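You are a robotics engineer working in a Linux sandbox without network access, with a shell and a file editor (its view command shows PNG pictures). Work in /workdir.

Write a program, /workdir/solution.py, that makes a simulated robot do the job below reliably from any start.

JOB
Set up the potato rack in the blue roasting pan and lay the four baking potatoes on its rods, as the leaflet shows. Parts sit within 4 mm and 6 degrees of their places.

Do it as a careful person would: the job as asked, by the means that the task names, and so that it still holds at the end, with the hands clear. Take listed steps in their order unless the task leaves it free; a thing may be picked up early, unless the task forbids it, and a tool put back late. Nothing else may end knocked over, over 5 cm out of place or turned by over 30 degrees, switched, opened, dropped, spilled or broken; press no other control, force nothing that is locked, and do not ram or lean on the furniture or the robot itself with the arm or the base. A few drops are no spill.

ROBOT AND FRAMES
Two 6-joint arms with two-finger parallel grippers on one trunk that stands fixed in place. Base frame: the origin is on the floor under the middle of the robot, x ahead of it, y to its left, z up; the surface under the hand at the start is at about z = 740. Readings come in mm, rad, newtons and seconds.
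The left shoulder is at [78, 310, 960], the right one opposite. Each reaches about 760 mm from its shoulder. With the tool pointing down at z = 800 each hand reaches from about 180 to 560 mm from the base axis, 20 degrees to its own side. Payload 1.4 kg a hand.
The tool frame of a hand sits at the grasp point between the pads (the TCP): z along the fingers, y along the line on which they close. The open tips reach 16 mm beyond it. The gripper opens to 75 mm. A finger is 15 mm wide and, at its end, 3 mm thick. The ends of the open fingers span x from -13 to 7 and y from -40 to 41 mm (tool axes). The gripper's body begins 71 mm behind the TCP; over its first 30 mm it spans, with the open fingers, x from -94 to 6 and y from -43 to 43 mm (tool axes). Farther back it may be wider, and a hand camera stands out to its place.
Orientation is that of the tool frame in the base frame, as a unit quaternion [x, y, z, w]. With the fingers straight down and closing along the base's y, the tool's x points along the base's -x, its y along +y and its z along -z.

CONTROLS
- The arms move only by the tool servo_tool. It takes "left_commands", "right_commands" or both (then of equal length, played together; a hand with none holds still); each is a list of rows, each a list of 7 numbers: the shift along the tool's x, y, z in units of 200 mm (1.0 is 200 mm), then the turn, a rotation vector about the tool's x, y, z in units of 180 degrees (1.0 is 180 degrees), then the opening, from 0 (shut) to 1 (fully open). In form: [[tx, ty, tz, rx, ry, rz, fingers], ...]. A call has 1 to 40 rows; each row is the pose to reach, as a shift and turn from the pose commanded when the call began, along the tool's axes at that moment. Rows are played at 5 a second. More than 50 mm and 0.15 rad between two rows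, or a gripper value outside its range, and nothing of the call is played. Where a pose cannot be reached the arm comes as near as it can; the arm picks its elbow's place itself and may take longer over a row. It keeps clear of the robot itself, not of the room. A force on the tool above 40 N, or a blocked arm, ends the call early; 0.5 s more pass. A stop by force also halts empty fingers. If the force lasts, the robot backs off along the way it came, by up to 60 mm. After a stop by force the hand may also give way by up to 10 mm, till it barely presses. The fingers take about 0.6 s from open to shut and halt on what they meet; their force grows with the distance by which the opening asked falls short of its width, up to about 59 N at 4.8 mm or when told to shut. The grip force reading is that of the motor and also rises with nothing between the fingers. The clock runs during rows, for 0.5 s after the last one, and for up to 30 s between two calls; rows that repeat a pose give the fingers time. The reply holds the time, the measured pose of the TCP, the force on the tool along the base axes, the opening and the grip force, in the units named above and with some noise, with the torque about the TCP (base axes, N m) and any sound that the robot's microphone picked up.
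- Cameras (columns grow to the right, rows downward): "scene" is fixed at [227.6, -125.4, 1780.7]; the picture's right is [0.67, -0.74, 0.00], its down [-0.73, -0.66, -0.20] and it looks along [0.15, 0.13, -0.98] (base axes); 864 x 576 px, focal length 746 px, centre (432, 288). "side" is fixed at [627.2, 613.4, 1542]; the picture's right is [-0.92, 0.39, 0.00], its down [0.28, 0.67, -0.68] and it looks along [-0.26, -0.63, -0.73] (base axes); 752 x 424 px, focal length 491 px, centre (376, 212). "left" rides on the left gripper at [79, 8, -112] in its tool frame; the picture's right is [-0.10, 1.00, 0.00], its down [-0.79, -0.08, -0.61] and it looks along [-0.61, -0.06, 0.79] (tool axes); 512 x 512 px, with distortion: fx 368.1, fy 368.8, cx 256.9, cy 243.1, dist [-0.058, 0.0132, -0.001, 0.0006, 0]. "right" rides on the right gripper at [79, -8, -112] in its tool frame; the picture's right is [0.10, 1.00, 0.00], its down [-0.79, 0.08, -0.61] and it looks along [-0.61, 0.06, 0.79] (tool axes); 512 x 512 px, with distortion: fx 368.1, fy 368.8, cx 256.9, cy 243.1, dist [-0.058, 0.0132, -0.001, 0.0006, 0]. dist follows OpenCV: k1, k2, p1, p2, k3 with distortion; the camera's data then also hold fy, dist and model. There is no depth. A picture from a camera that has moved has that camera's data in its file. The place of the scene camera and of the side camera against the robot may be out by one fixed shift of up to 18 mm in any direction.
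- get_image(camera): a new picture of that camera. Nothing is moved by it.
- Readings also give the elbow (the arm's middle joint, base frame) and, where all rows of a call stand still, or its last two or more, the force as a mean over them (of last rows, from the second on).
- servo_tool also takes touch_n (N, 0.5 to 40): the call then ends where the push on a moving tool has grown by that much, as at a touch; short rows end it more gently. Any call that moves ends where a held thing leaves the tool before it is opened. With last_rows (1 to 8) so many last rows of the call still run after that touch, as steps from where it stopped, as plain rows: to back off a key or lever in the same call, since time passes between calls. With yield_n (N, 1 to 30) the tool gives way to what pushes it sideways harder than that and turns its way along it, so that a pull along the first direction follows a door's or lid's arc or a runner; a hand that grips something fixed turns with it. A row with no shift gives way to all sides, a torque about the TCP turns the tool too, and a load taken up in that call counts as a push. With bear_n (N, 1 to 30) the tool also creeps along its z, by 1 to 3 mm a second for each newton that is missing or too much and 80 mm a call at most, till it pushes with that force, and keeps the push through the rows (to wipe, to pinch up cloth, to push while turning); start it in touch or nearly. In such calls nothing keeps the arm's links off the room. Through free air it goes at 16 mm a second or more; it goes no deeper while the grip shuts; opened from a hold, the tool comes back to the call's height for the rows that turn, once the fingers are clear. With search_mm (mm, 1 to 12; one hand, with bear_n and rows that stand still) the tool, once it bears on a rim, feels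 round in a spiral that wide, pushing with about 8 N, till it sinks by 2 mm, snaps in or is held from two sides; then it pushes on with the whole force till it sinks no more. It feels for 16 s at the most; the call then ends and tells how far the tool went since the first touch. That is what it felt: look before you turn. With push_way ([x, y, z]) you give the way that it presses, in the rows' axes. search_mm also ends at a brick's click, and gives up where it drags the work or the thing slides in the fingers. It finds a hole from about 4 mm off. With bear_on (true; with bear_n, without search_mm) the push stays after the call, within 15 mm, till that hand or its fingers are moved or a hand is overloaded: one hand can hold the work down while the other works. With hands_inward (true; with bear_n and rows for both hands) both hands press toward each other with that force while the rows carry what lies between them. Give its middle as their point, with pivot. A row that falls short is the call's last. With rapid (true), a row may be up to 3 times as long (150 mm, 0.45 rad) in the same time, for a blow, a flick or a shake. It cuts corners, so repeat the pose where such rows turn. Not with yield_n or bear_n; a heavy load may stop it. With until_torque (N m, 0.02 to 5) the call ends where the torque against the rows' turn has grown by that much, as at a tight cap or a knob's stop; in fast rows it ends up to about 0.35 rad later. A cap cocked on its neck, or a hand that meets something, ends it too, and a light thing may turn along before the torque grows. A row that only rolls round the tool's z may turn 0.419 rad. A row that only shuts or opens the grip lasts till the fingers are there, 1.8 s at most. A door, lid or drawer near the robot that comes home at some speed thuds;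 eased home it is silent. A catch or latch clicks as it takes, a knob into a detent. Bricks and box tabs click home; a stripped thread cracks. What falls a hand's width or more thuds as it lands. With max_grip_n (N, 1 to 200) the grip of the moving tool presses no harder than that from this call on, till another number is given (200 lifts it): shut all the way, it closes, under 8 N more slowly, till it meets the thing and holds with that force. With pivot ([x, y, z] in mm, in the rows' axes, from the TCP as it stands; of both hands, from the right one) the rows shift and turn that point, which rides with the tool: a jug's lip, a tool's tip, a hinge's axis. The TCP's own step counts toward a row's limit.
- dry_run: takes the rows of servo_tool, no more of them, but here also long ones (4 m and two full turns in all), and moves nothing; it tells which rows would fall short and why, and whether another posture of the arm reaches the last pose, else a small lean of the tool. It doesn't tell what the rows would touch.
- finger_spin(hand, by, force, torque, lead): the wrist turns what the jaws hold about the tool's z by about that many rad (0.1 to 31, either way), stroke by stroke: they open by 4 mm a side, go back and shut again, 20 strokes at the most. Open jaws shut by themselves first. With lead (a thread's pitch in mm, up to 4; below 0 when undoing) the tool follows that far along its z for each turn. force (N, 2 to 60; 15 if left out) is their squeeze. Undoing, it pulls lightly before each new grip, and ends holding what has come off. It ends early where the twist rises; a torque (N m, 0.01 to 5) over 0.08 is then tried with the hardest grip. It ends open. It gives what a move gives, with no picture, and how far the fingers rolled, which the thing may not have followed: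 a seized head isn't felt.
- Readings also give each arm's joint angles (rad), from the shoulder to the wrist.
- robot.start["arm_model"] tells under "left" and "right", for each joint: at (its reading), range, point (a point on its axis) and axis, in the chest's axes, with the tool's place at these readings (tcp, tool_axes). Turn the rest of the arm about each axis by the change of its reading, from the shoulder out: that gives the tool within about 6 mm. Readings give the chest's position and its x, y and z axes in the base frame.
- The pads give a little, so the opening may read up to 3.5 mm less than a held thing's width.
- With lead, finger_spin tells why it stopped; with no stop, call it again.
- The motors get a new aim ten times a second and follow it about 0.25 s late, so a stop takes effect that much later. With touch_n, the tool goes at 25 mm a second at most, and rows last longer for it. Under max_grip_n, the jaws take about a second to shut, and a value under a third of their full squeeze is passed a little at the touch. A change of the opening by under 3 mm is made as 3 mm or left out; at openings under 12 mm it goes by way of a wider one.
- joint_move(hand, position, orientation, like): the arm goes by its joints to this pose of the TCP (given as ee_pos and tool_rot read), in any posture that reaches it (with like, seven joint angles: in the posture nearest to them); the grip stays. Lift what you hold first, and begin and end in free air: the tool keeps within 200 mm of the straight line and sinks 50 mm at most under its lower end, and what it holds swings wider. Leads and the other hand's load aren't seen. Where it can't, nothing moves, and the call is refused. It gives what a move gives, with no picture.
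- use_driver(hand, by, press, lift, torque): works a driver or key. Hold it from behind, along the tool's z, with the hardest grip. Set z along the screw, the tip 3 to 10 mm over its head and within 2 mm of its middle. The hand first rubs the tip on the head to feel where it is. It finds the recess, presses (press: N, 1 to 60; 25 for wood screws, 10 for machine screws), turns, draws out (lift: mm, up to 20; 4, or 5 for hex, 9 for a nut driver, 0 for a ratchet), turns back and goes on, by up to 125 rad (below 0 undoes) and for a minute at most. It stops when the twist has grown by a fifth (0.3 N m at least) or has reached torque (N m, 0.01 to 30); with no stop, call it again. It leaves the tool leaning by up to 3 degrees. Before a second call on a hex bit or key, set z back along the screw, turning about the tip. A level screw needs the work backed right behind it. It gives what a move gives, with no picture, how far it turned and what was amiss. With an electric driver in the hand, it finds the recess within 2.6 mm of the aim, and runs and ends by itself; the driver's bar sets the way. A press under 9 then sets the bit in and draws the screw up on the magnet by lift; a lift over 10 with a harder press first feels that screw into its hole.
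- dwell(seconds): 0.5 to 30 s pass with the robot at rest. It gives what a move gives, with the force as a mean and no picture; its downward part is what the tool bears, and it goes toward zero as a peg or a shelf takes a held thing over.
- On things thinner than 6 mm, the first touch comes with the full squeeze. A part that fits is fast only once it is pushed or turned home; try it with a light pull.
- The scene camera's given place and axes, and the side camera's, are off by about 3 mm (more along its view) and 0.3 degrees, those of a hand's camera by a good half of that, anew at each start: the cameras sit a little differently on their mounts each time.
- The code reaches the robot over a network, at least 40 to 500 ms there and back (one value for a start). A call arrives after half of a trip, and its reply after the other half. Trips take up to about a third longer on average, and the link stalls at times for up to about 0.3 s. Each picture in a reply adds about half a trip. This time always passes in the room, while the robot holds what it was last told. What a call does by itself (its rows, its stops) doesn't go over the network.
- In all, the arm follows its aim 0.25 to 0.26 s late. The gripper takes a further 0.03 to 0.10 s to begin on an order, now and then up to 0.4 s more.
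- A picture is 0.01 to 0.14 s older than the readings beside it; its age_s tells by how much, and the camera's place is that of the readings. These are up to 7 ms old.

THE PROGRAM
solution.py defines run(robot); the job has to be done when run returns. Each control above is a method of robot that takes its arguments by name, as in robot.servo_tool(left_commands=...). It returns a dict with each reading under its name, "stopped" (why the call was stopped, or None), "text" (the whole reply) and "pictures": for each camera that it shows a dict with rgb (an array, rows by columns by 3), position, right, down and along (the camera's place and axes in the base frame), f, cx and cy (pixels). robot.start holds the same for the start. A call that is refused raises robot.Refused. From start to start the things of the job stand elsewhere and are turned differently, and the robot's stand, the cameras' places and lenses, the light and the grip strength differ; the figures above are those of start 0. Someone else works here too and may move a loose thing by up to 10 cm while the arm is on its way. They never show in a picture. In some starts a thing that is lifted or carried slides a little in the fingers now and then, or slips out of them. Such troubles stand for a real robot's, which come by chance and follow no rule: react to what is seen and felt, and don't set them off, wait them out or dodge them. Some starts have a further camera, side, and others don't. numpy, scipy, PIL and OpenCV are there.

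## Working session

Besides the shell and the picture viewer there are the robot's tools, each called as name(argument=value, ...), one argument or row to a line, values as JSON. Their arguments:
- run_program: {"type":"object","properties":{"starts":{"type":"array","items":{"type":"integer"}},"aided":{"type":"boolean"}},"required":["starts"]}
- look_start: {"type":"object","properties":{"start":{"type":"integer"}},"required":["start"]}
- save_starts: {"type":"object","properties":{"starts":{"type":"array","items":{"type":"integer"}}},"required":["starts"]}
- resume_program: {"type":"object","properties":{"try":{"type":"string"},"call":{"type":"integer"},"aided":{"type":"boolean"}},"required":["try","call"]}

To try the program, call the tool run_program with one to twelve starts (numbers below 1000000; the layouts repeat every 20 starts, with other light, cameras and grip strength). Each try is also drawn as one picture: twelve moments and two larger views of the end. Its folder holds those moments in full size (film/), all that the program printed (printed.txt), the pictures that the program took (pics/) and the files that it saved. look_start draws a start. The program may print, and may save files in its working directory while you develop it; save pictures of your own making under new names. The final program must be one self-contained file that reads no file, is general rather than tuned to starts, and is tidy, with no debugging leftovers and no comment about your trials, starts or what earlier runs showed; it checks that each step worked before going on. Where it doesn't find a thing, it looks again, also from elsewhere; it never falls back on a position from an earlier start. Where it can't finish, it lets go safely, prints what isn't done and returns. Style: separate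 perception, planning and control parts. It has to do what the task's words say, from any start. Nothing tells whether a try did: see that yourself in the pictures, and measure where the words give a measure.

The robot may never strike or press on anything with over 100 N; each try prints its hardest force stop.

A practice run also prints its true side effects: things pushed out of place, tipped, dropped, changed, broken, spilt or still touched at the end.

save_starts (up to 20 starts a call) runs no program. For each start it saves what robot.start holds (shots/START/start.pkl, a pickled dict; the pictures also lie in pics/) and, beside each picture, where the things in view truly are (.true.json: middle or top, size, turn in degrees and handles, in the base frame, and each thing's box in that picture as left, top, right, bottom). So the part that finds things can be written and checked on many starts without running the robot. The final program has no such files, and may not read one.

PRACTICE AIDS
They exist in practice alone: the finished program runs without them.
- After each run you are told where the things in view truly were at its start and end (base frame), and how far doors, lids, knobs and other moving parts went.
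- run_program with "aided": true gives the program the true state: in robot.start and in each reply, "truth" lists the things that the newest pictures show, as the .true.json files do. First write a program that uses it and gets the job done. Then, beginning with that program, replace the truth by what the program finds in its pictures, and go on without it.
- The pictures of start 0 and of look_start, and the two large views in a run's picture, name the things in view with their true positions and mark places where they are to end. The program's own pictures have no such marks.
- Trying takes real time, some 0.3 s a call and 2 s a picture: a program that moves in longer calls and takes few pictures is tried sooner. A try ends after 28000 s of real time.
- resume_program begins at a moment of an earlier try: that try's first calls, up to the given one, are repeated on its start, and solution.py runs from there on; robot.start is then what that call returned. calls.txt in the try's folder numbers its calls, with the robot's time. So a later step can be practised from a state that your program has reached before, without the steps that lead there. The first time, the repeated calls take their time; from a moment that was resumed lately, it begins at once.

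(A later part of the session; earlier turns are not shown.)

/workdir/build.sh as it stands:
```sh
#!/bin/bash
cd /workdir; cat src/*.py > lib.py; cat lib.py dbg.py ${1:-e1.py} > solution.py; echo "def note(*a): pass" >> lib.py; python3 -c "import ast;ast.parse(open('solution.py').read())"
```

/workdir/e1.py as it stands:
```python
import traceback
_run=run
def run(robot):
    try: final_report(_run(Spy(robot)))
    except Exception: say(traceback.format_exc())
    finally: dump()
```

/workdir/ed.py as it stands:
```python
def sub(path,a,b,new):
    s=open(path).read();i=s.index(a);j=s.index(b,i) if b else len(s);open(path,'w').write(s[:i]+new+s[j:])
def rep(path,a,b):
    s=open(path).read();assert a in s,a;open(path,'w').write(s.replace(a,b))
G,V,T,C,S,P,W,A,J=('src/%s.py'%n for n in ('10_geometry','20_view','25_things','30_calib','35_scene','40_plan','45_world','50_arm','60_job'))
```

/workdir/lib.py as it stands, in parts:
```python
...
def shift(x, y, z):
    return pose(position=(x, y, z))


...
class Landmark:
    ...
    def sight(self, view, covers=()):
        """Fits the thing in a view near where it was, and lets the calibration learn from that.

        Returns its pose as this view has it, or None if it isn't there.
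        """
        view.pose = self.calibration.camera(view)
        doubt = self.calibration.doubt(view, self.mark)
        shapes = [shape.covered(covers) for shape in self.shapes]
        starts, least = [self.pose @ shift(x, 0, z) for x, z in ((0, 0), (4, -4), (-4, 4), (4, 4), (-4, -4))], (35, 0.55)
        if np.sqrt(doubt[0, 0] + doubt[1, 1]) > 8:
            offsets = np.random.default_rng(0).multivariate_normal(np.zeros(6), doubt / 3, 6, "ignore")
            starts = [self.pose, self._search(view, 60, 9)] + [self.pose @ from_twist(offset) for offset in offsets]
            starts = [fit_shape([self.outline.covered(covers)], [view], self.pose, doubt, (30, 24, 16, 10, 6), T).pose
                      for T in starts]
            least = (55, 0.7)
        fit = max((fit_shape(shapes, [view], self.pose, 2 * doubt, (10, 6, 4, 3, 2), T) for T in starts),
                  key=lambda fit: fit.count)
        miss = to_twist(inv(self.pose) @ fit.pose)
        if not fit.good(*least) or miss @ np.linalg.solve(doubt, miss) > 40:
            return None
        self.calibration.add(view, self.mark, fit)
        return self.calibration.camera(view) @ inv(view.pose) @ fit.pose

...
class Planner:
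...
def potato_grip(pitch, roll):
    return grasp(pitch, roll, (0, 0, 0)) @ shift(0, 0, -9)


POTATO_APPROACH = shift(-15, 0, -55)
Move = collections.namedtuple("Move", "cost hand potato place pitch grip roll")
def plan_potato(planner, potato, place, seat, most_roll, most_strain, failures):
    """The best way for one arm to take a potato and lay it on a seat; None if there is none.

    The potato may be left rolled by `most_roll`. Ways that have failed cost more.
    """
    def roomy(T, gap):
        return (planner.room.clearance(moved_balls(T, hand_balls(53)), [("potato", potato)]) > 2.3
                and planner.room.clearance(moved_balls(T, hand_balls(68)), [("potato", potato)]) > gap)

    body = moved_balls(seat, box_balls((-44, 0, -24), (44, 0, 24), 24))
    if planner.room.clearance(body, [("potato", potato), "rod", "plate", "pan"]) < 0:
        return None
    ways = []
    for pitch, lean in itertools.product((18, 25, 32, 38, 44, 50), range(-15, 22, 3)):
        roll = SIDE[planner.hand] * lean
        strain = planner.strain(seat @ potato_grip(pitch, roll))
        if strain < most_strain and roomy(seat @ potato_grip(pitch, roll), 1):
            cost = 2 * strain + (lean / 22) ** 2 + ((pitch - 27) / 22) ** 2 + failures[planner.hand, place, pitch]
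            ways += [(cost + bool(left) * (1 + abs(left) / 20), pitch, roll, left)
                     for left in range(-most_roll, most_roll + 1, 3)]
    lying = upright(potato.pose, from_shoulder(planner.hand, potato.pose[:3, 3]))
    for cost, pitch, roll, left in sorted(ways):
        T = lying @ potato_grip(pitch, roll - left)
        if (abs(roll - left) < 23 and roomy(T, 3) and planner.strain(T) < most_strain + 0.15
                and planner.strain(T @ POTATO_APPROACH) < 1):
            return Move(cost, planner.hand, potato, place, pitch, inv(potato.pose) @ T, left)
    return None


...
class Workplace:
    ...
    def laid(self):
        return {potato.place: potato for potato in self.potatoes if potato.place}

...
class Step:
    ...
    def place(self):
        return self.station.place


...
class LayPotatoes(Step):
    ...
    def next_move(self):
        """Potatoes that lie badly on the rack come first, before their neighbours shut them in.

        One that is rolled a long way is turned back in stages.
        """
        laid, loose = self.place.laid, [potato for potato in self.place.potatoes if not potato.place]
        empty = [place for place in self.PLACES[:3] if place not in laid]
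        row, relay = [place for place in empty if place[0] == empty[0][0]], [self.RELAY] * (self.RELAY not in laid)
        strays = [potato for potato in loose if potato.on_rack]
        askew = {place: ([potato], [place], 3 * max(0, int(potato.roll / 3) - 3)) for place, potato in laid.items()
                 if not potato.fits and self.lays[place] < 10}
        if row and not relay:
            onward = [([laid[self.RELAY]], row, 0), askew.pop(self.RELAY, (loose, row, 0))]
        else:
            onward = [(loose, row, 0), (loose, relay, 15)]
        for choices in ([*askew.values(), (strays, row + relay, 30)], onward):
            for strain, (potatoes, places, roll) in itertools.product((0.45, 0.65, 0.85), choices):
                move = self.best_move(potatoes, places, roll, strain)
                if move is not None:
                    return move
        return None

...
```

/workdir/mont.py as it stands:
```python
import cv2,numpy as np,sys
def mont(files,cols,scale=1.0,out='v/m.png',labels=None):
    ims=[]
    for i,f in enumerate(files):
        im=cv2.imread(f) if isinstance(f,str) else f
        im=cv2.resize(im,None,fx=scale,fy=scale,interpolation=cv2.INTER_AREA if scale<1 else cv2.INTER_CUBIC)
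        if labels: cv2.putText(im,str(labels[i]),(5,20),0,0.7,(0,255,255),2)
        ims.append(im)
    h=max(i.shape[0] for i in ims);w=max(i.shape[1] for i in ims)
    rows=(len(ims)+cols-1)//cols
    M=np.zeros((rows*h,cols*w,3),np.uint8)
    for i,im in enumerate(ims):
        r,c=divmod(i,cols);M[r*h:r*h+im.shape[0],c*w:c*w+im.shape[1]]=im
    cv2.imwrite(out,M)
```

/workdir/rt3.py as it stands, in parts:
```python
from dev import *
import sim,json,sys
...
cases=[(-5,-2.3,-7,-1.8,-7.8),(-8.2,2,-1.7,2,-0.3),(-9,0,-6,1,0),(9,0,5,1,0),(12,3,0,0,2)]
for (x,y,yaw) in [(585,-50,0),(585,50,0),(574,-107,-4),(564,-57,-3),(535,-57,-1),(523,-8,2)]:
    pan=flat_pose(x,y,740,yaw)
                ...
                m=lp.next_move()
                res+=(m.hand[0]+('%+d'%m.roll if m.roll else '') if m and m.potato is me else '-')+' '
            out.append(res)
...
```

```bash
cd /workdir && cat > lays2.py <<'E'
import sys;from lays import *
R=[m for m in R if m['roll']==0 and len(m['true2'])==5 and 'sunk' in m]
print(len(R))
y=np.array([m['sunk'][1] for m in R]);bad=np.array([m['true2'][4]>5.5 or m['true2'][3]<=-3 for m in R])
for lo,hi in ((-3,-.9),(-.9,-.6),(-.6,-.3),(-.3,0),(0,.3),(.3,.6),(.6,.9),(.9,3)):
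    k=(y>lo)&(y<=hi);T=np.array([m['true2'] for m in R])[k]
    print(lo,hi,k.sum(),'bad',bad[k].sum(),'yaw',T[:,3].mean().round(1),'tilt',np.median(T[:,4]),'set roll,pitch,yaw',np.median([m['settled'][3:] for m,kk in zip(R,k) if kk],0))
for m,b in zip(R,bad):
    if b: print(m['f'],m['hand'],m['place'],int(m['pitch']),'e',int(m['elbow']),'n',m['n'],'drop'*m['dropped'],'sunk',m['sunk'],'set',m['settled'],'T',m['true2'],m['fits'])
E
python3 lays2.py 024 025 026 027 033 034 035 036 | cut -c1-220
```

```text
217
-3 -0.9 12 bad 2 yaw 1.3 tilt 2.5 set roll,pitch,yaw [-0.8  0.8  0.4]
-0.9 -0.6 42 bad 2 yaw 1.6 tilt 2.0 set roll,pitch,yaw [0.4 2.  0.9]
-0.6 -0.3 48 bad 6 yaw 1.3 tilt 2.0 set roll,pitch,yaw [0.5 1.9 0.8]
-0.3 0 24 bad 1 yaw 2.0 tilt 2.5 set roll,pitch,yaw [1.1 2.3 0.7]
0 0.3 32 bad 3 yaw 1.3 tilt 3.0 set roll,pitch,yaw [1.7 2.8 0.8]
0.3 0.6 23 bad 0 yaw 2.2 tilt 3.0 set roll,pitch,yaw [1.5 3.5 0.8]
0.6 0.9 26 bad 2 yaw 1.5 tilt 3.0 set roll,pitch,yaw [2.1 3.4 0.8]
0.9 3 10 bad 0 yaw 2.0 tilt 3.5 set roll,pitch,yaw [2.3 3.3 0.9]
027_start11 left (-38, 52) 32 e 59 n 1  sunk [ 0.6 -0.8  3.9 -0.7 -0.5 -0.9] set [-0.7 -2.2 -2.  -8.2 -1.6 -6.5] T [ 1.4  0.4 -1.  -5.  10. ] False
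033_start67 right (38, 52) 38 e 48 n 5  sunk [ 0.8 -1.   1.3  0.  -0.3 -0.3] set [-0.8 -1.  -0.7 -5.  -3.2 -3.7] T [ 1.5 -1.1  0.  -3.   6. ] False
034_start0 right (38, 52) 44 e 49 n 1 drop sunk [-0.2  0.2 -0.1  0.8 -0.1  0.5] set [-4.8 -0.5  0.1 -1.8 -7.  -4.1] T [ 1.2 -3.3 -1.  -5.   8. ] False
034_start0 right (38, 52) 44 e 56 n 1 drop sunk [ 0.3  0.6 -0.8  1.2  1.7  0.7] set [-3.5 -0.4 -0.7 -2.  -5.7 -4.5] T [ 1.1 -1.3 -1.  -6.   8. ] False
034_start0 right (38, 52) 44 e 60 n 2 drop sunk [-0.   0.1  0.1 -0.4 -0.9  0.2] set [-1.3 -0.4 -2.6 -1.3 -2.9 -4.1] T [ 1.1  0.7 -1.  -6.   7. ] False
034_start0 right (38, 52) 44 e 56 n 1 drop sunk [ 0.  -0.5 -0.8  1.6  1.9  0.2] set [-4.2  0.  -0.1  2.2 -5.  -0.7] T [ 0.1 -1.3  0.  -3.   4. ] True
034_start1 left (38, 52) 38 e 70 n 1  sunk [-1.2 -0.3  0.5 -0.1  0.3  0.2] set [-1.7  0.8 -1.9 -6.6  5.9  3.9] T [-38.   6.  -4.  -2.  13.] False
034_start4 right (-38, 52) 38 e 58 n 1 drop sunk [ 0.5 -0.3  1.  -1.3  1.2 -0.4] set [-2.1 -2.1 -0.9 -3.8 -4.2 -1.9] T [ 2.4 -2.8 -1.  -1.  13. ] False
034_start7 right (-38, 52) 32 e 52 n 3 drop sunk [ 0.3  0.8  0.8  0.3  0.1 -0.4] set [-1.4 -1.6 -1.2 -4.5 -4.3 -5.4] T [ 1.4 -1.4 -1.  -5.   9. ] False
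035_start1 right (38, -52) 32 e 57 n 4 drop sunk [-0.2 -0.4  4.  -0.2 -0.2  0.1] set [ -1.6 -11.3   0.1  42.9  -4.2  -3.3] T [-6. 25.  0.  1. 42.] False
035_start6 right (38, -52) 32 e 51 n 1 drop sunk [-0.6 -0.6  1.   0.4  0.5 -0.2] set [-2.7 -1.8 -1.3 -3.9 -3.5 -6.4] T [ 1.1 -3.4  0.  -5.   9. ] False
035_start7 right (38, 52) 44 e 50 n 1 drop sunk [-0.3 -0.1 -0.7  1.4  2.7  0.3] set [-4.3 -1.8 -0.4 -3.3 -5.3 -3.4] T [ 1.8 -4.1 -1.  -4.   9. ] False
035_start7 right (38, 52) 44 e 34 n 2 drop sunk [ 1.1 -0.9  1.2 -1.3  1.2  0.1] set [ -2.1   5.2  -1.9 -16.3  -4.7   1.1] T [ 2.2  3.9 -1.   2.  21. ] False
035_start9 left (38, 52) 32 e 57 n 3 drop sunk [-0.3 -0.4  3.7 -0.7  0.4  0.1] set [ 1.8 -6.6 -0.4 11.7  8.1  1.7] T [ -2. -29.   0.  -4.   9.] False
036_start1 right (-38, 52) 44 e 70 n 1 drop sunk [-1.1 -0.7  0.5 -0.3 -0.8  0.3] set [-1.6 -1.  -0.9 -3.  -2.4 -3. ] T [ 1.  0. -1. -3.  9.] True
036_start5 right (38, 52) 38 e 35 n 1 drop sunk [-0.3  0.1  1.2  0.  -0.5 -0.1] set [-1.5 -1.1 -2.6 -3.5 -2.5 -5.6] T [ 1. -8. -1. -5.  9.] False
```

```bash
cd /workdir && cat > rt4.py <<'E'
import lib,re,sys
src=open('lib.py').read()
v=sys.argv[1]
if 'a' in v: src=src.replace("> 2.3\n","> 1.3\n").replace("roomy(T, 3)","roomy(T, 1.5)")
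if 'b' in v: src=src.replace("(0.45, 0.65, 0.85)","(0.45, 0.65, 0.85, 0.95)")
if 'c' in v: src=src.replace("3 * max(0, int(potato.roll / 3) - 3)","3 * max(0, int(potato.roll / 3) - 1)")
if 'd' in v: src=src.replace("@ shift(0, 0, -9)\n\n\nPOT","@ shift(0, 0, -12)\n\n\nPOT")
if 'e' in v: src=src.replace("(18, 25, 32, 38, 44, 50)","(18, 25, 32, 38, 44, 50, 56)")
if 'f' in v: src=src.replace("abs(roll - left) < 23","abs(roll - left) < 33")
assert v=='0' or src!=open('lib.py').read()
t=open('rt3.py').read().replace("from dev import *","").replace("(574,-107,-4),(564,-57,-3),(535,-57,-1),(523,-8,2)","(581,-64,-1.6)")
from dev import *
exec(src);exec(t)
E
for v in 0 a c d ad; do echo $v; python3 rt4.py $v | grep row; done
```

```text
0
(585, -50) row ['r r r r r r r r r r ', 'l r l - l - l - - - ']
(585, 50) row ['r r - r - r - r - - ', 'l l l l l - l l l l ']
(581, -64) row ['r r r r r r r r r r ', 'r r - r - r l - - - ']
a
(585, -50) row ['r r r r r r r r r r ', 'l r l - l - l l - l ']
(585, 50) row ['r r r r r r - r - r ', 'l l l l l - l l l l ']
(581, -64) row ['r r r r r r r r r r ', 'r r - r - r l - - - ']
c
(585, -50) row ['r r r-3 r r-6 r r r r r-6 ', 'l r l+3 - l+6 - l l+6 - l+6 ']
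(585, 50) row ['r r r-3 r r-6 r - r-6 - r-6 ', 'l l l l l - l l+6 l l+6 ']
(581, -64) row ['r r r r r r r r r r ', 'r r l+3 r l+6 r l r-6 - l+6 ']
d
(585, -50) row ['r r r r r r r r r r ', 'l r l - l - l l - l ']
(585, 50) row ['r r r r r r - r - r ', 'l l l l l - l l l l ']
(581, -64) row ['r r r r r r r r r r ', 'r r l r l r l l - - ']
ad
(585, -50) row ['r r r r r r r r r r ', 'l r r - l - l l - l ']
(585, 50) row ['r r r r r r - r - r ', 'l l l l l - l l l l ']
(581, -64) row ['r r r r r r r r r r ', 'r r r r r r l r - l ']
```

```bash
cd /workdir && cat > /tmp/e.py <<'E'
exec(open('ed.py').read())
rep(J,'''        for choices in ([*askew.values(), (strays, row + relay, 30)], onward):
''','''        aside = [([laid[place] for place in askew], relay, 30)]
        for choices in ([*askew.values(), (strays, row + relay, 30)], aside, onward):
''')
rep(J,'''        One that is rolled a long way is turned back in stages.
''','''        One that can't be put right in one go is turned back in stages, or by way of the last place.
''')
rep(S,'''            least = (55, 0.7)
''','''            least = (30, 0.6) if covers else (55, 0.7)
''')
E
python3 /tmp/e.py && ./build.sh e1.py && sed -i "s/res+=(m.hand\[0\]+/res+=(m.hand[0]+'>'*(m.place!=p)+/" rt3.py && python3 rt4.py 0
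```

```text
(585, -50) alone ['r r r r r r r r r r ', 'l r l r l r l l> - r> ']
(585, -50) row ['r r r r r r r r r r ', 'l r l - l - l l> - r> ']
(585, 50) alone ['r r l> r l> r l r - l> ', 'l l l l l - l l l l ']
(585, 50) row ['r r r> r r> r - r - l> ', 'l l l l l - l l l l ']
(581, -64) alone ['r r r r r r r r r r ', 'r r r> r r> r l r - r> ']
(581, -64) row ['r r r r r r r r r r ', 'r r r> r r> r l l> - r> ']
```

```bash
cd /workdir; cat src/10_geometry.py src/20_view.py
```

```text
"""Sets up the potato rack in the roasting pan and lays the four potatoes on its rods.

The file has four parts: geometry, perception, planning and control. The job itself is at
the end. Lengths are in mm; poses are 4 x 4 matrices.
"""
import collections
import contextlib
import copy
import itertools

import cv2
import numpy as np
from numpy.linalg import inv, norm
from scipy.linalg import block_diag
from scipy.ndimage import gaussian_filter1d
from scipy.spatial.transform import Rotation

# ======================================================================================
# GEOMETRY
# ======================================================================================

DEG = np.pi / 180
HANDS = ("left", "right")
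SIDE = {"left": 1, "right": -1}
TABLE_Z = 740.0
DOWN = np.diag([-1.0, 1.0, -1.0])


def unit(v):
    v = np.asarray(v, float)
    return v / (norm(v, axis=-1, keepdims=True) + 1e-12)


def rot(vector):
    return cv2.Rodrigues(np.asarray(vector, float))[0]


def rotvec(matrix):
    return Rotation.from_matrix(matrix[:3, :3]).as_rotvec()


def rot_x(degrees):
    return rot([degrees * DEG, 0, 0])


def rot_y(degrees):
    return rot([0, degrees * DEG, 0])


def rot_z(degrees):
    return rot([0, 0, degrees * DEG])


def pose(rotation=np.eye(3), position=(0, 0, 0)):
    T = np.eye(4)
    T[:3, :3], T[:3, 3] = rotation, position
    return T


def shift(x, y, z):
    return pose(position=(x, y, z))


def flat_pose(x, y, z, yaw):
    return pose(rot_z(yaw), (x, y, z))


def from_twist(twist):
    return pose(rot(twist[3:]), twist[:3])


def to_twist(T):
    return np.r_[T[:3, 3], rotvec(T)]


def apply(T, points):
    return np.asarray(points, float) @ T[:3, :3].T + T[:3, 3]


def heading(T):
    return np.arctan2(T[1, 0], T[0, 0]) / DEG


def corners(low, high):
    return np.array(list(itertools.product(*zip(low, high))), float)


def spread(x, y, z, roll, pitch, yaw):
    """Standard deviations of a pose, in mm and degrees along its own axes."""
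    return np.array([x, y, z, roll * DEG, pitch * DEG, yaw * DEG])


def facing(T, direction):
    """Of the two poses of a thing that is alike at both ends, the one whose x points this way."""
    return T if T[:3, 0] @ np.asarray(direction, float) >= 0 else T @ pose(rot_z(180))


def upright(T, direction):
    """Of the four poses of a thing that is alike on both sides too, the one that also has its z up."""
    return facing(T if T[2, 2] >= 0 else T @ pose(rot_x(180)), direction)


class Chain:
    """Kinematics of one arm, over its six real joints."""

    JOINTS = [0, 1, 3, 4, 5, 6]

    def __init__(self, start, hand):
        model, chest = start["arm_model"][hand], np.array(start["chest position"])
        self.at = np.array(model["at"])[self.JOINTS]
        self.range = np.array(model["range"])[self.JOINTS]
        self.points = np.array(model["point"])[self.JOINTS] + chest
        self.axes = unit(np.array(model["axis"])[self.JOINTS])
        axes = Rotation.from_matrix(np.array(model["tool_axes"]).T).as_matrix()
        self.tool = pose(axes, np.array(model["tcp"]) + chest)

    def frames(self, q):
        """The tool's pose and each joint's point and axis."""
        R, p, points, axes = np.eye(3), np.zeros(3), [], []
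        for point, axis, angle in zip(self.points, self.axes, q - self.at):
            points.append(R @ point + p)
            axes.append(R @ axis)
            turn = rot(axis * angle)
            p, R = p + R @ (point - turn @ point), R @ turn
        return pose(R, p) @ self.tool, np.array(points), np.array(axes)

    def forward(self, q):
        return self.frames(q)[0]

    def jacobian(self, q, frame):
        """How a frame that rides on the tool moves with each joint, along its own axes."""
        _, points, axes = self.frames(q)
        R = frame[:3, :3]
        return np.vstack([(np.cross(axes, frame[:3, 3] - points) @ R).T, (axes @ R).T])

    def inverse(self, T, seed):
        """The joint angles for a pose, or None if it is out of reach."""
        q, best = np.array(seed, float), np.inf
        for step in range(60):
            F, points, axes = self.frames(q)
            error = np.r_[T[:3, 3] - F[:3, 3], 200 * rotvec(T[:3, :3] @ F[:3, :3].T)]
            size = norm(error)
            if size < 0.03:
                return q
            if step > 8 and size > 0.98 * best:
                break
            best = min(best, size)
            J = np.vstack([np.cross(axes, F[:3, 3] - points).T, 200 * axes.T])
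            change = np.linalg.solve(J.T @ J + 10 * np.eye(6), J.T @ error)
            q = q + change * min(1.0, 0.4 / np.abs(change).max())
            q = np.clip(q, self.range[:, 0], self.range[:, 1])
            q[2] = max(q[2], 0.28)
        return None


# ======================================================================================
# PERCEPTION
# ======================================================================================

def blueness(colours):
    return np.log((colours[..., 2] + 8) / (colours[..., 0] + 8))


def white_balanced(rgb):
    """The picture with its colour cast taken out, judged by the things in it that are about grey."""
    image = rgb.astype(np.float32)
    few = image[::6, ::6].reshape(-1, 3)
    grey = few[(np.abs(blueness(few) - 0.05) < 0.22) & (few[:, 1] > 60) & (few.max(1) < 245)]
    if len(grey) > 50:
        image *= np.median(grey[:, 1:2] / grey, axis=0)
    return image


class View:
    """One picture, with its lens and the pose that the camera is believed to have."""

    FINGER = np.array([(7, 0, 17), (7, 3, 17), (-4, 0, 17), (-4, 3, 17), (6, 27, -52), (6, 33, -71),
                       (6, 0, -71), (-68, 0, -71), (-68, 27, -71)], float)

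    def __init__(self, name, picture):
        self.name, self.rgb = name, picture["rgb"]
        self.image = white_balanced(self.rgb)
        self.light = cv2.GaussianBlur(np.log(self.image.mean(2) + 20), (0, 0), 0.9)
        self.height, self.width = self.rgb.shape[:2]
        axes = np.array([picture["right"], picture["down"], picture["along"]]).T
        self.given = pose(Rotation.from_matrix(axes).as_matrix(), picture["position"])
        self.pose = self.given
        self.focal = np.array([picture["f"], picture.get("fy", picture["f"])], float)
        self.centre = np.array([picture["cx"], picture["cy"]], float) - 0.5
        self.dist = np.array(picture.get("dist", np.zeros(5)), float)
        self.free = np.ones((self.height, self.width), bool)
        self.joints = self.slack = self.mount = None

    def ride(self, joints, slack, mount, opening):
        """Notes where a hand's camera was, and blanks out the hand's own fingers and body."""
        self.joints, self.slack, self.mount = joints, slack, mount
        hidden = np.zeros(self.free.shape, np.uint8)
        for side in (1, -1):
            finger = (self.FINGER + [0, opening / 2, 0]) * [1, side, 1]
            pixels = self.project(apply(self.pose @ inv(mount), finger))
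            cv2.fillConvexPoly(hidden, cv2.convexHull(np.round(pixels).astype(np.int32)), 1)
        hidden[int(0.69 * self.height):] = 1
        self.free = cv2.dilate(hidden, np.ones((15, 15), np.uint8)) == 0

    def bare(self):
        """The same view without its picture, for keeping."""
        other = copy.copy(self)
        other.rgb = other.image = other.light = other.free = None
        return other

    def with_hand(self):
        """The same view with the fingers not blanked out, for what lies between them."""
        other = copy.copy(self)
        other.free = self.free.copy()
        other.free[:int(0.7 * self.height)] = True
        return other

    def without(self, points, margin=5):
        """The same view with the convex hull of these points blanked out."""
        other = copy.copy(self)
        points = points[(points - self.eye) @ self.pose[:3, 2] > 10]
        if len(points) > 2:
            hull = cv2.convexHull(np.clip(self.project(points), -9999, 9999).astype(np.int32))
            hidden = cv2.fillConvexPoly(np.zeros(self.free.shape, np.uint8), hull, 1)
            other.free = self.free & (cv2.dilate(hidden, np.ones((2 * margin + 1,) * 2, np.uint8)) == 0)
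        return other

    @property
    def eye(self):
        return self.pose[:3, 3]

    def project(self, points):
        X = (np.asarray(points, float) - self.eye) @ self.pose[:3, :3]
        depth = np.maximum(X[..., 2], 1e-3)
        x, y = X[..., 0] / depth, X[..., 1] / depth
        k1, k2, p1, p2, k3 = self.dist
        r2 = np.minimum(x * x + y * y, 2.0)
        gain = 1 + r2 * (k1 + r2 * (k2 + r2 * k3))
        bent = [x * gain + 2 * p1 * x * y + p2 * (r2 + 2 * x * x),
                y * gain + p1 * (r2 + 2 * y * y) + 2 * p2 * x * y]
        return np.stack(bent, -1) * self.focal + self.centre

    def rays(self, pixels):
        K = np.array([[self.focal[0], 0, self.centre[0]], [0, self.focal[1], self.centre[1]], [0, 0, 1]])
        flat = cv2.undistortPoints(np.asarray(pixels, float).reshape(-1, 1, 2), K, self.dist).reshape(-1, 2)
        return np.c_[flat, np.ones(len(flat))] @ self.pose[:3, :3].T

    def on_level(self, pixels, z):
        rays = self.rays(pixels)
        return self.eye + rays * ((z - self.eye[2]) / rays[:, 2])[:, None]

    def sample(self, pixels, image=None):
        """Picture values at a two-dimensional array of pixel places."""
        image = self.image if image is None else image
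        return cv2.remap(image, pixels.astype(np.float32), None, cv2.INTER_LINEAR,
                         borderMode=cv2.BORDER_REPLICATE)

    def shows(self, pixels, margin=3):
        """Which pixel places lie in the picture and are not behind the camera's own hand."""
        u, v = pixels[..., 0], pixels[..., 1]
        inside = (u > margin) & (v > margin) & (u < self.width - 1 - margin) & (v < self.height - 1 - margin)
        rows = np.clip(np.round(v), 0, self.height - 1).astype(int)
        columns = np.clip(np.round(u), 0, self.width - 1).astype(int)
        return inside & self.free[rows, columns]

    def profiles(self, pixels, normals, reach, along=2):
        """Colours across edges: the offsets in pixels, and one row of colours for each edge."""
        offsets = np.arange(-reach, reach + 0.01, 0.5)
        lines = pixels[:, None] + normals[:, None] * offsets[None, :, None]
        tangents = np.c_[-normals[:, 1], normals[:, 0]][:, None]
        rows = [self.sample(lines + tangents * k) for k in range(-along, along + 1)]
        return offsets, np.mean(rows, 0)


def linear(colours):
    """Picture values made proportional to light, in which blur leaves an edge in its place."""
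    return 255 * (np.maximum(colours, 0) / 255) ** 2.2


def slope(rows, blur=1.0):
    return np.gradient(gaussian_filter1d(rows, blur, axis=1), 0.5, axis=1)


def closeness(offsets, reach):
    return np.exp(-0.5 * (offsets / reach) ** 2) * (np.abs(offsets) <= reach)


def peaks(rows, offsets):
    """Place, height and index of the highest value in each row."""
    k = np.clip(rows.argmax(1), 1, len(offsets) - 2)
    i = np.arange(len(rows))
    a, b, c = rows[i, k - 1], rows[i, k], rows[i, k + 1]
    return offsets[k] + 0.5 * np.clip(0.5 * (a - c) / np.minimum(a - 2 * b + c, -1e-6), -1, 1), b, k


def behind_box(points, eye, low, high):
    rays = points - eye + 1e-9
    a, b = (np.asarray(low) - eye) / rays, (np.asarray(high) - eye) / rays
    enter, leave = np.minimum(a, b).max(1), np.maximum(a, b).min(1)
    return (enter < leave) & (enter < 1) & (leave > 0)


class Shape:
    """A thing's edges, and how they are told in a picture.

    `covers` are boxes in its own frame that hide what lies behind them.
    """

    covers = ()

    def covered(self, boxes):
        other = copy.copy(self)
        other.covers = self.covers + tuple(boxes)
        return other

    def edges(self, eye, spacing):
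        """Points and tangents of the edges that show from a place in the thing's own frame.

        The cross product of the tangent and the line of sight points out of the thing.
        """
        raise NotImplementedError

    def visible(self, eye, spacing):
        points, tangents = self.edges(eye, spacing)
        keep = np.ones(len(points), bool)
        for low, high in self.covers:
            keep &= ~behind_box(points, eye, low, high)
        return points[keep], tangents[keep]

    def match(self, view, pixels, normals, reach):
        """How far along its normal each edge is found, and whether it is found at all."""
        offsets, colours = view.profiles(pixels, normals, reach + 2)
        strength = norm(slope(colours), axis=2)
        rough, _, k = peaks(strength * closeness(offsets, reach), offsets)
        found, _, _ = peaks(norm(slope(linear(colours)), axis=2) * (np.abs(offsets - rough[:, None]) < 1.8), offsets)
        return found, strength[np.arange(len(k)), k] > 5.0

    def find(self, view, T, reach):
        """How many points are looked for; and of those found, the points, their pixels and normals."""
        points, pixels, normals = self.outline(view, T)
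        if not len(points):
            return 0, points, pixels, normals
        offsets, ok = self.match(view, pixels, normals, reach)
        return len(points), points[ok], (pixels + normals * offsets[:, None])[ok], normals[ok]

    def scores(self, view, T, moves):
        """How well the edges lie on those of a picture (0 to 1), for each shift in the thing's frame."""
        points, _, normals = self.outline(view, T, 5.0)
        if not len(points):
            return np.zeros(len(moves))
        light = cv2.GaussianBlur(np.log(view.image + 20), (0, 0), 1.0)
        places = view.project(apply(T, points + moves[:, None]))
        down, right = (view.sample(places, np.gradient(light, axis=k)) for k in (0, 1))
        nx, ny = normals[:, :1], normals[:, 1:]
        strength = (np.abs(right * nx + down * ny) - np.abs(right * ny - down * nx)).max(2)
        return (np.clip(strength / 0.05, 0, 1) * view.shows(places)).mean(1)

    def outline(self, view, T, spacing=4.0):
        """The edges in a picture: points in the thing's frame, their pixels and their normals."""
        points, tangents = self.visible(apply(inv(T), view.eye), spacing / view.focal[0])
        pixels = view.project(apply(T, points))
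        steps = view.project(apply(T, points + 0.1 * tangents)) - pixels
        ahead = (apply(T, points) - view.eye) @ view.pose[:3, 2] > 15
        keep = ahead & view.shows(pixels) & (norm(steps, axis=1) > 1e-3)
        steps = unit(steps[keep])
        return points[keep], pixels[keep], np.c_[steps[:, 1], -steps[:, 0]]


class Fit:
    """A fitted pose, with the number and share of edge points that agree with it.

    `information` and `measured` tell what the pictures alone say of the pose.
    """

    def __init__(self, T, count=0, share=0.0, information=np.zeros((6, 6)), measured=None):
        self.pose, self.count, self.share = T, count, share
        self.information, self.measured = information, measured

    def good(self, count, share):
        return self.count >= count and self.share >= share


def fit_shape(shapes, views, guess, doubt, reaches=(6, 4, 3, 2), start=None):
    """Moves a shape until its edges lie on those of the pictures.

    It is held near the guess by `doubt`: standard deviations, or a covariance.
    """
    prior = np.diag(doubt ** -2.0) if doubt.ndim == 1 else inv(doubt)
    T = guess if start is None else start
    probes = np.diag([0.01] * 3 + [1e-4] * 3)
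    for reach in reaches:
        found, expected = [], 0
        for view, shape in itertools.product(views, shapes):
            sought, *matches = shape.find(view, T, reach)
            expected += sought
            found.append((view, *matches))
        if sum(len(f[1]) for f in found) < 6:
            return Fit(T)

        def misses(at):
            return np.concatenate([((v.project(apply(at, p)) - m) * n).sum(1) for v, p, m, n in found])

        r = misses(T)
        J = np.array([(misses(T @ from_twist(p)) - r) / p.sum() for p in probes]).T
        for scale in (1.0, 0.5, 0.25, 0.2):
            weights = 1 / (1 + (r / max(0.5, scale * reach)) ** 2) / max(1.0, 0.2 * reach) ** 2
            information = J.T @ (J * weights[:, None])
            pull = J.T @ (weights * r) + prior @ to_twist(inv(guess) @ T)
            T = T @ from_twist(-np.linalg.solve(information + prior, pull))
            r = misses(T)
    count = int((np.abs(r) < 1.2).sum())
    alone = -np.linalg.solve(information + 1e-3 * prior, J.T @ (weights * r))
    return Fit(T, count, count / expected, information, T @ from_twist(alone))


def along_lines(starts, ends, eye, spacing):
    """Points on straight edges, evenly spread as seen from the eye; and the edge of each."""
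    a, b = starts - eye, ends - eye
    angles = np.arccos(np.clip((unit(a) * unit(b)).sum(1), -1, 1))
    total = np.r_[0, np.cumsum(angles)]
    marks = np.arange(spacing / 2, total[-1], spacing)
    k = np.searchsorted(total, marks, "right") - 1
    t = (marks - total[k]) / angles[k]
    near, far = norm(a[k], axis=1) * np.sin(t * angles[k]), norm(b[k], axis=1) * np.sin((1 - t) * angles[k])
    t = (near / (near + far))[:, None]
    return starts[k] * (1 - t) + ends[k] * t, unit(ends - starts)[k], k


class Convex(Shape):
    """A convex thing, of which the silhouette is used."""

    def __init__(self, vertices):
        self.vertices = np.asarray(vertices, float)

    def edges(self, eye, spacing):
        rays = unit(self.vertices - eye)
        ahead = unit(rays.min(0) + rays.max(0))
        across = unit(np.cross(ahead, [0.3, 0.5, 0.8]))
        flat = rays @ np.c_[across, np.cross(ahead, across)] / np.maximum(rays @ ahead, 0.02)[:, None]
        hull = self.vertices[cv2.convexHull((1000 * flat).astype(np.float32), returnPoints=False).ravel()]
        return along_lines(hull, np.roll(hull, -1, 0), eye, spacing)[:2]
```

```bash
cd /workdir && cat src/50_arm.py src/30_calib.py src/36_stray.py
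```

```text
# ======================================================================================
# CONTROL
# ======================================================================================

class Trouble(Exception):
    """A step didn't go as planned."""


class NoViewpoint(Trouble):
    """An arm can't bring its camera to where it should look from."""


Load = collections.namedtuple("Load", "name thinnest thickest force weight balls")


class Arm:
    """Drives one arm by its joints, allowing for their friction and play."""

    LAG = np.array([0.22, 0.95, 0.45, 0.42, 0.35, 0.35]) * DEG
    GIVE = np.array([0, 0.65, 2.1, 4.4, 4.4, 0]) * DEG / 1000
    MOST_DROOP = np.array([0.35, 1.0, 1.2, 1.0, 0.8, 0.45]) * DEG
    SCATTER = np.array([0.08, 0.2, 0.25, 0.22, 0.14, 0.14]) * DEG

    def __init__(self, robot, hand, calibration, room):
        self.robot, self.hand, self.calibration = robot, hand, calibration
        self.chain, self.plan = calibration.chains[hand], Planner(hand, calibration, room)
        self.other = self.load = self.held = self.taken = self.origin = None
        self.trust = 0
        self.slack, self.droop, self.push = np.zeros(6), np.zeros(6), np.zeros(6)
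        self.reply = robot.start
        self.readings = self._read(robot.start)
        self.aim = self.readings.copy()
        self.grip = 1.0
        self.mounts = [inv(self.chain.forward(self.readings)) @ View(hand, robot.start["pictures"][hand]).given]

    # ---- what the arm knows of itself

    @property
    def angles(self):
        return self.calibration.angles(self.hand, self.readings, self.slack)

    @property
    def tool(self):
        return self.chain.forward(self.angles)

    @property
    def opening(self):
        return self.reply[self.hand + "_gripper_width"]

    @property
    def mount(self):
        first = self.mounts[0]
        return first @ from_twist(np.median([to_twist(inv(first) @ m) for m in self.mounts], axis=0))

    def _read(self, reply):
        """The joint readings, made finer by the reading of the tool's place."""
        q = np.array(reply[self.hand + "_joint angles"])[Chain.JOINTS]
        place = self.chain.forward(q)[:3, 3]
        J = self.chain.jacobian(q, shift(*place))[:3]
        miss = np.array(reply[self.hand + "_ee_pos"]) - place
        return q + J.T @ np.linalg.solve(J @ J.T + 250 ** 2 * np.eye(3), miss)

    def _moved_to(self, readings):
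        play = np.maximum(self.calibration.play(self.hand), 0.03 * DEG)
        self.slack = np.clip(self.slack + (readings - self.readings) / play, -1, 1)
        self.readings = readings

    def look(self):
        view = View(self.hand, self.robot.get_image(camera=self.hand)["pictures"][self.hand])
        if len(self.mounts) < 25:
            self.mounts.append(inv(self.chain.forward(self.readings)) @ view.given)
        readings = self.chain.inverse(view.given @ inv(self.mount), self.readings)
        if readings is not None:
            self._moved_to(readings)
        view.ride(self.readings, self.slack, self.mount, self.opening)
        view.pose = self.calibration.camera(view)
        return view

    def hold(self, held):
        """Notes the pose of the load in the tool's frame; None says that it wasn't found there."""
        if held is not None:
            self.held, self.plan.load = held, moved_balls(held, self.load.balls)
        if held is None or norm(to_twist(held @ inv(self.taken)) / spread(12, 12, 12, 25, 20, 20)) > 1:
            self.trust = 0
            raise Trouble("the %s has slid in the fingers" % self.load.name)

    def take(self, held, load):
        """Shuts the fingers on a load that is expected at this pose in the tool's frame."""
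        self.fingers(0, load.force)
        if not load.thinnest < self.opening < load.thickest:
            raise Trouble("the fingers didn't get hold of the %s" % load.name)
        self.load, self.taken, self.origin, self.trust = load, held, self.tool @ held, 2
        self.hold(held)

    def let_go(self, opening):
        self.load, self.held, self.plan.load = None, None, np.zeros((0, 4))
        self.fingers(opening)

    def put_back(self):
        """Lowers the load to where it was taken, or till it rests on something, and lets go. Returns its pose."""
        T = min((self.origin @ inv(held) for held in (self.held, self.taken)),
                key=lambda T: self.plan.strain(lifted(T, 50)) > 1)
        self.travel(lifted(T, 50))
        for height in range(40, -4, -4):
            self.line(lifted(T, height), 4, False)
            if self.tool[2, 3] > T[2, 3] + height + 6:
                break
        self.let_go(min(self.opening + 14, 75))
        return self.origin

    @property
    def has_lost_load(self):
        return self.load is not None and self.opening < self.load.thinnest

    def pause(self):
        """Waits till all is at rest, and frees the fingers of what they aren't known to hold.

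        If the load has left them, returns the pose at which it should be.
        """
        self.reply = self.robot.dwell(seconds=1.5)
        self._moved_to(self._read(self.reply))
        if self.has_lost_load:
            lost = self.tool @ self.held
            self.let_go(0)
            return lost
        if self.load is None and self.opening > self.plan.opening + 2.5:
            self.fingers(min(self.opening + 14, 75))
        return None

    def sag(self):
        """By how much the aims have to lead the joints for the weight of the arm and its load."""
        weight = 0.0 if self.load is None else self.load.weight
        return self.droop + weight * self.GIVE * self.chain.jacobian(self.readings, shift(*self.tool[:3, 3]))[2]

    # ---- moves

    def _play(self, aims, **options):
        """Sends joint aims as rows, in as many calls as that takes."""
        for k in range(0, len(aims), 40):
            origin, part = inv(self.chain.forward(self.aim)), aims[k:k + 40]
            twists = [to_twist(origin @ self.chain.forward(aim)) for aim in part]
            rows = [[*(t[:3] / 200).tolist(), *(t[3:] / np.pi).tolist(), float(self.grip)] for t in twists]
            self.reply = self.robot.servo_tool(**{self.hand + "_commands": rows}, **options)
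            self.aim = part[-1]
            if self.reply["stopped"] or "as far as the arm can" in self.reply["text"]:
                self._moved_to(self._read(self.reply))
                self.aim = self.readings.copy()
                raise Trouble("the move ended early: %s" % (self.reply["stopped"] or "out of reach"))
            if self.has_lost_load:
                raise Trouble("the %s has left the fingers" % self.load.name)

    def follow(self, path, learn=True):
        """Goes through a list of true joint angles, each aim leading its joint by the joint's lag."""
        offsets, play = self.calibration.offsets(self.hand), self.calibration.play(self.hand)
        at, way, turned_at, aims, sag = self.angles, np.zeros(6), self.readings, [], self.sag()
        for q in path:
            moves = np.abs(q - at) > 0.04 * DEG
            turned_at = np.where(moves & (np.sign(q - at) * way < 0), at - offsets + play * way, turned_at)
            way, at = np.where(moves, np.sign(q - at), way), np.where(moves, q, at)
            wanted = np.where(way != 0, at - offsets + play * way, self.readings)
            aims.append(wanted + sag + self.LAG * way + self.push * (self.push * way > 0))
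        self._play(self._within_limits(aims) + [aims[-1]])
        self._moved_to(turned_at)
        self._moved_to(self._read(self.reply))
        if learn:
            went = (self.readings - turned_at) * way > 0.08 * DEG
            gain = np.interp(self.readings[2], [45 * DEG, 65 * DEG], [0.1, 0.35])
            droop = self.droop + gain * went * (self.aim - self.readings - sag - self.LAG * way)
            push = np.abs(self.push) * (self.push * way > 0) + 0.12 * DEG
            self.droop = np.clip(droop, -self.MOST_DROOP, self.MOST_DROOP)
            self.push = (~went) * way * np.minimum(push, 0.72 * DEG)

    def _within_limits(self, aims):
        """The same aims, with more in between wherever two lie too far apart for one row."""
        rows = [self.aim]
        for aim in aims:
            way = to_twist(inv(self.chain.forward(rows[-1])) @ self.chain.forward(aim))
            count = int(max(norm(way[:3]) / 45, norm(way[3:]) / 0.135)) + 1
            rows += [rows[-1] + (aim - rows[-1]) * k / count for k in range(1, count + 1)]
        return rows[1:]

    def travel(self, T, step=36.0):
        """Goes to a pose by a way that is clear of everything."""
        self.plan.other_arm = self.other.plan.balls(self.other.angles)
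        waypoints = self.plan.route(self.angles, T)
        if waypoints is None:
            raise Trouble("no free way for the %s arm" % self.hand)
        path = [q for a, b in zip([self.angles] + waypoints, waypoints) for q in self.plan.between(a, b, step)]
        before = path[-2] if len(path) > 1 else self.angles
        self.follow(path[:-1] + [before + (path[-1] - before) * t for t in (0.6, 0.9, 1.0)])

    def line(self, T, step=12.0, learn=True):
        path = self.plan.straight(self.angles, T, step)
        if path is None:
            raise Trouble("the %s arm can't reach there" % self.hand)
        self.follow(path, learn)

    def rise(self, height):
        """Goes straight up or, where the arm is stretched too far for that, up by the shoulder's turn."""
        path = self.plan.straight(self.angles, lifted(self.tool, height), 12)
        self.follow(path or self.plan.between(self.angles, self.plan.raised(self.angles, self.tool, height), 12))

    def rise_clear(self):
        if self.tool[2, 3] < TABLE_Z + 130:
            self.rise(50)

    def above(self, point, goal, height):
        """The tool's pose from which the shoulder's turn will sink a frame on the tool onto its goal."""
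        q = self.plan.angles(goal @ inv(point), 0.02, self.angles)
        if q is None:
            raise Trouble("the %s arm can't reach there" % self.hand)
        return self.chain.forward(self.plan.raised(q, goal, height))

    def miss(self, point, goal, tolerance, hover=None):
        """How far a frame on the tool is from its goal, in tolerances, and how each joint changes that.

        A frame that is to hover above the goal is judged where the shoulder's turn will sink it to.
        """
        frame = self.tool @ point
        error, J = to_twist(inv(frame) @ goal), self.chain.jacobian(self.angles, frame)
        if hover is not None:
            up = goal[:3, 2] @ frame[:3, :3]
            height, climb = -up @ error[:3], up @ J[:3]
            error, J = error + J[:, 1] * height / climb[1], J - np.outer(J[:, 1], climb) / climb[1]
            error[2], J[2] = hover - height, climb
        return error / tolerance, J / tolerance[:, None]

    def settle(self, point, goal, tolerance, hover=None):
        """Nudges the joints that do most good until a frame on the tool is near enough its goal.

        Returns whether it was near enough already.
        """
        for nudges in range(6):
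            error, J = self.miss(point, goal, tolerance, hover)
            if np.abs(error).max() < (1.0 if nudges else 1.25):
                return not nudges
            error, best = error - np.clip(error, -0.25, 0.25), (np.inf, None)
            for used in itertools.product((0, 1), repeat=6):
                A = J * used
                change = np.linalg.solve(A.T @ A + np.eye(6) / (3 * DEG) ** 2, A.T @ error)
                cost = norm(error - A @ change) ** 2 + norm(A * self.SCATTER) ** 2 + norm(change / (3 * DEG)) ** 2
                if any(used) and cost < best[0]:
                    best = (cost, change)
            self.follow([self.angles + best[1]])
        return False

    def sink(self, point, depth, press=0.0):
        """Lowers a frame on the tool by the shoulder alone, so that no other joint can jump.

        The shoulder's aim goes on by `press` mm. Returns how far the frame has come down.
        """
        frame, count = self.tool @ point, 3 + int((depth + press) / 4)
        depths = np.linspace(1 / count, 1, count) * (depth + press)
        self.follow([self.plan.raised(self.angles, frame, -depth) for depth in depths], learn=False)
        return frame[2, 3] - (self.tool @ point)[2, 3]

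    def fingers(self, opening, force=None):
        """Opens or shuts the fingers where the hand is. A gentle grip takes longer to shut."""
        self.grip, self.plan.opening = opening / 75, opening
        options = {"max_grip_n": force} if force else {}
        self._play([self.readings + self.sag()] * (7 if force and force < 100 else 2), **options)
        self._moved_to(self._read(self.reply))


def adjoint(T):
    """Carries a small motion of a frame over to the frame T that rides on it."""
    R, (x, y, z) = T[:3, :3].T, T[:3, 3]
    return np.block([[R, -R @ np.array([[0, -z, y], [z, 0, -x], [-y, x, 0]])], [np.zeros((3, 3)), R]])


class Calibration:
    """Where the hands and cameras truly are, worked out from sightings of things on the table.

    Each arm has an offset and some play in every joint, and its camera sits a little off on its
    mount. The unknowns are these, the table's height, and x, y and yaw of each mark (a thing
    that stood still while it was sighted).
    """

    SCATTER = 0.09 * DEG
    ARM_PRIOR = np.r_[np.zeros(12), np.array([0.15, 0.05, 0.04, 0.04, 0.06, 0.07]) * DEG]
    ARM_SIGMA = np.r_[np.full(6, 2.0 * DEG), spread(1.5, 1.5, 1.5, 0.2, 0.2, 0.2), np.full(6, 0.04 * DEG)]
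    TABLE = 36

    def __init__(self, chains):
        self.chains = chains
        self.reset()

    def reset(self):
        self.prior = np.r_[self.ARM_PRIOR, self.ARM_PRIOR, 0.0]
        self.sigma = np.r_[self.ARM_SIGMA, self.ARM_SIGMA, 2.0]
        self.values = self.prior.copy()
        self.covariance = np.diag(self.sigma ** 2)
        self.sightings = []

    @property
    def table(self):
        return TABLE_Z + self.values[self.TABLE]

    def offsets(self, hand):
        return self.values[18 * HANDS.index(hand):][:6]

    def mount_error(self, hand):
        return from_twist(self.values[18 * HANDS.index(hand) + 6:][:6])

    def play(self, hand):
        return self.values[18 * HANDS.index(hand) + 12:][:6]

    def angles(self, hand, readings, slack):
        """The true joint angles; slack tells to which side (-1 to 1) each joint's play is taken up."""
        return readings + self.offsets(hand) - self.play(hand) * slack

    def tool(self, view):
        return self.chains[view.name].forward(self.angles(view.name, view.joints, view.slack))

    def camera(self, view):
        return self.tool(view) @ view.mount @ self.mount_error(view.name)

    def new_mark(self, T, doubt):
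        """Adds a mark believed at T, give or take so many mm, and returns its handle."""
        start = [T[0, 3], T[1, 3], heading(T) * DEG]
        sigma = [doubt, doubt, doubt / 200]
        self.prior, self.values = np.r_[self.prior, start], np.r_[self.values, start]
        self.sigma = np.r_[self.sigma, sigma]
        self.covariance = block_diag(self.covariance, np.diag(np.square(sigma)))
        return len(self.values) - 3

    def mark(self, k):
        return flat_pose(*self.values[k:k + 2], self.table, self.values[k + 2] / DEG)

    def _model(self, view, k):
        """How the mark's place in the camera changes with the unknowns, and the noise in it."""
        at, arm = self.mark(k), 18 * HANDS.index(view.name)
        joints = self.chains[view.name].jacobian(view.joints + self.offsets(view.name), at)
        J = np.zeros((6, len(self.values)))
        J[:, arm:arm + 6], J[:, arm + 12:arm + 18] = -joints, joints * view.slack
        J[:, arm + 6:arm + 12] = -adjoint(inv(self.camera(view)) @ at)
        J[:3, k:k + 2], J[5, k + 2], J[2, self.TABLE] = at[:2, :3].T, 1, 1
        loose = spread(0.4, 0.4, 0.4, 0.08, 0.08, 0.08) * np.interp(view.joints[2], [28 * DEG, 58 * DEG], [6, 1])
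        return J, joints @ joints.T * self.SCATTER ** 2 + np.diag(loose ** 2)

    def doubt(self, view, k):
        """The covariance of where a mark will be found by a view."""
        J, noise = self._model(view, k)
        return J @ self.covariance @ J.T + noise

    def add(self, view, k, fit):
        self.sightings.append((view.bare(), k, inv(view.pose) @ fit.measured, inv(fit.information + 1e-9 * np.eye(6))))
        self.solve()

    def solve(self):
        """Updates the unknowns, and returns how badly each sighting agrees with them."""
        for _ in range(3):
            information = np.diag(self.sigma ** -2.0)
            pull, misses = (self.prior - self.values) / self.sigma ** 2, []
            for view, k, seen, covariance in self.sightings:
                J, noise = self._model(view, k)
                miss = to_twist(inv(self.mark(k)) @ self.camera(view) @ seen)
                weight = inv(covariance + noise)
                misses.append(np.sqrt(abs(miss @ weight @ miss)))
                weight = weight * min(1.0, 3.5 / misses[-1])
                information, pull = information + J.T @ weight @ J, pull + J.T @ weight @ miss
            self.covariance = inv(information)
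            self.values = self.values + self.covariance @ pull
        return np.array(misses)




class NewEdges(TopView):
    """The edges in a fixed camera's picture that weren't in an earlier one, for finding a dropped part."""

    CELL = 1.5

    def __init__(self, view, earlier, near, reach):
        super().__init__(view, near[:2] - reach, near[:2] + reach, TABLE_Z + 25)
        now, before = self.directions(view), self.directions(earlier)
        ways = now * np.clip(1 - 1.5 * (before * now.conj()).real / (np.abs(now) + 1e-6), 0, 1) * self.known
        self.ways = [cv2.GaussianBlur(part.astype(np.float32), (0, 0), 0.7) for part in (ways.real, ways.imag)]

    def directions(self, view):
        """Each cell's edge as a complex number: twice its angle, and a length of up to 1."""
        light = view.sample(self.view.project(self.places), cv2.GaussianBlur(np.log(view.image + 20), (0, 0), 0.6))
        steps = np.gradient(light, axis=0) + 1j * np.gradient(light, axis=1)
        return (steps ** 2).sum(2) / ((np.abs(steps) ** 2).sum(2) + 0.03 ** 2)

    def agreement(self, part, T):
        """For each cell, how well the edges agree (up to 1) when the part is slid there from the middle."""
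        eye = self.view.eye
        points, tangents = part.visible(apply(inv(T), eye), 3 / norm(T[:3, 3] - eye))
        rays = apply(T, [points, points + 0.1 * tangents]) - eye
        flat = (eye + rays * (self.z - eye[2]) / rays[..., 2:] - apply(T, part.middle)) @ [1, 1j, 0] / self.CELL
        ways = -np.exp(2j * np.angle(flat[1] - flat[0]))
        weights = ((ways[:, None] * ways.conj()).real > 0.7).sum(1) ** -0.5
        cells = np.round([flat[0].real, flat[0].imag]).astype(int)
        half = np.abs(cells).max(1)
        kernel = np.zeros(2 * half + 1, complex)
        np.add.at(kernel, tuple(cells + half[:, None]), ways * weights / weights.sum())
        return sum(cv2.filter2D(image, -1, weight.astype(np.float32), borderType=cv2.BORDER_CONSTANT)
                   for image, weight in zip(self.ways, (kernel.real, kernel.imag)))

    def likeliest(self, part, count):
        """The part's likeliest poses as (agreement, pose), the best first. Their heights aren't known."""
        found, best, centred = [], [], shift(*-part.middle)
        for attitude in part.attitudes():
            score = self.agreement(part, pose(attitude, self.places.mean((0, 1))) @ centred)
            cell = np.unravel_index(score.argmax(), score.shape)
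            found.append((score[cell], pose(attitude, self.places[cell]) @ centred))
        for score, T in sorted(found, key=lambda pair: -pair[0]):
            if len(best) < count and all(part.apart(T, other) > 10 for _, other in best):
                best.append((score, T))
        return best


def fit_loose(part, views, guesses, eye, possible):
    """The best possible pose of a loose part in views from several sides, or None.

    Each guess is tried at all heights on its line of sight from the eye.
    """
    doubt, slides, fits = spread(8, 5, 6, part.ROLL, 8, 4), np.outer(np.arange(-22, 22.1, 0.5), [1, 0, 0]), []
    for guess, height in itertools.product(guesses, range(4, 62, 8)):
        middle = apply(guess, part.middle)
        T = shift(*(middle - eye) * (TABLE_Z + height - middle[2]) / (middle - eye)[2]) @ guess
        T = fit_shape(part.features, views, T, doubt, (12, 8, 5)).pose
        scores = sum(shape.scores(view, T, slides) for shape in part.features for view in views)
        fit = fit_shape(part.features, views, T @ shift(*slides[scores.argmax()]), doubt, (5, 4, 3, 2))
        if fit.good(60, 0.55) and possible(fit.pose):
            fits.append(fit)
    note('loose fits',sorted([(f.count,round(f.share,2)) for f in fits],key=lambda f:-f[0]*f[1]**2)[:4])
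    return max(fits, key=lambda fit: fit.count * fit.share ** 2).pose if fits else None
```

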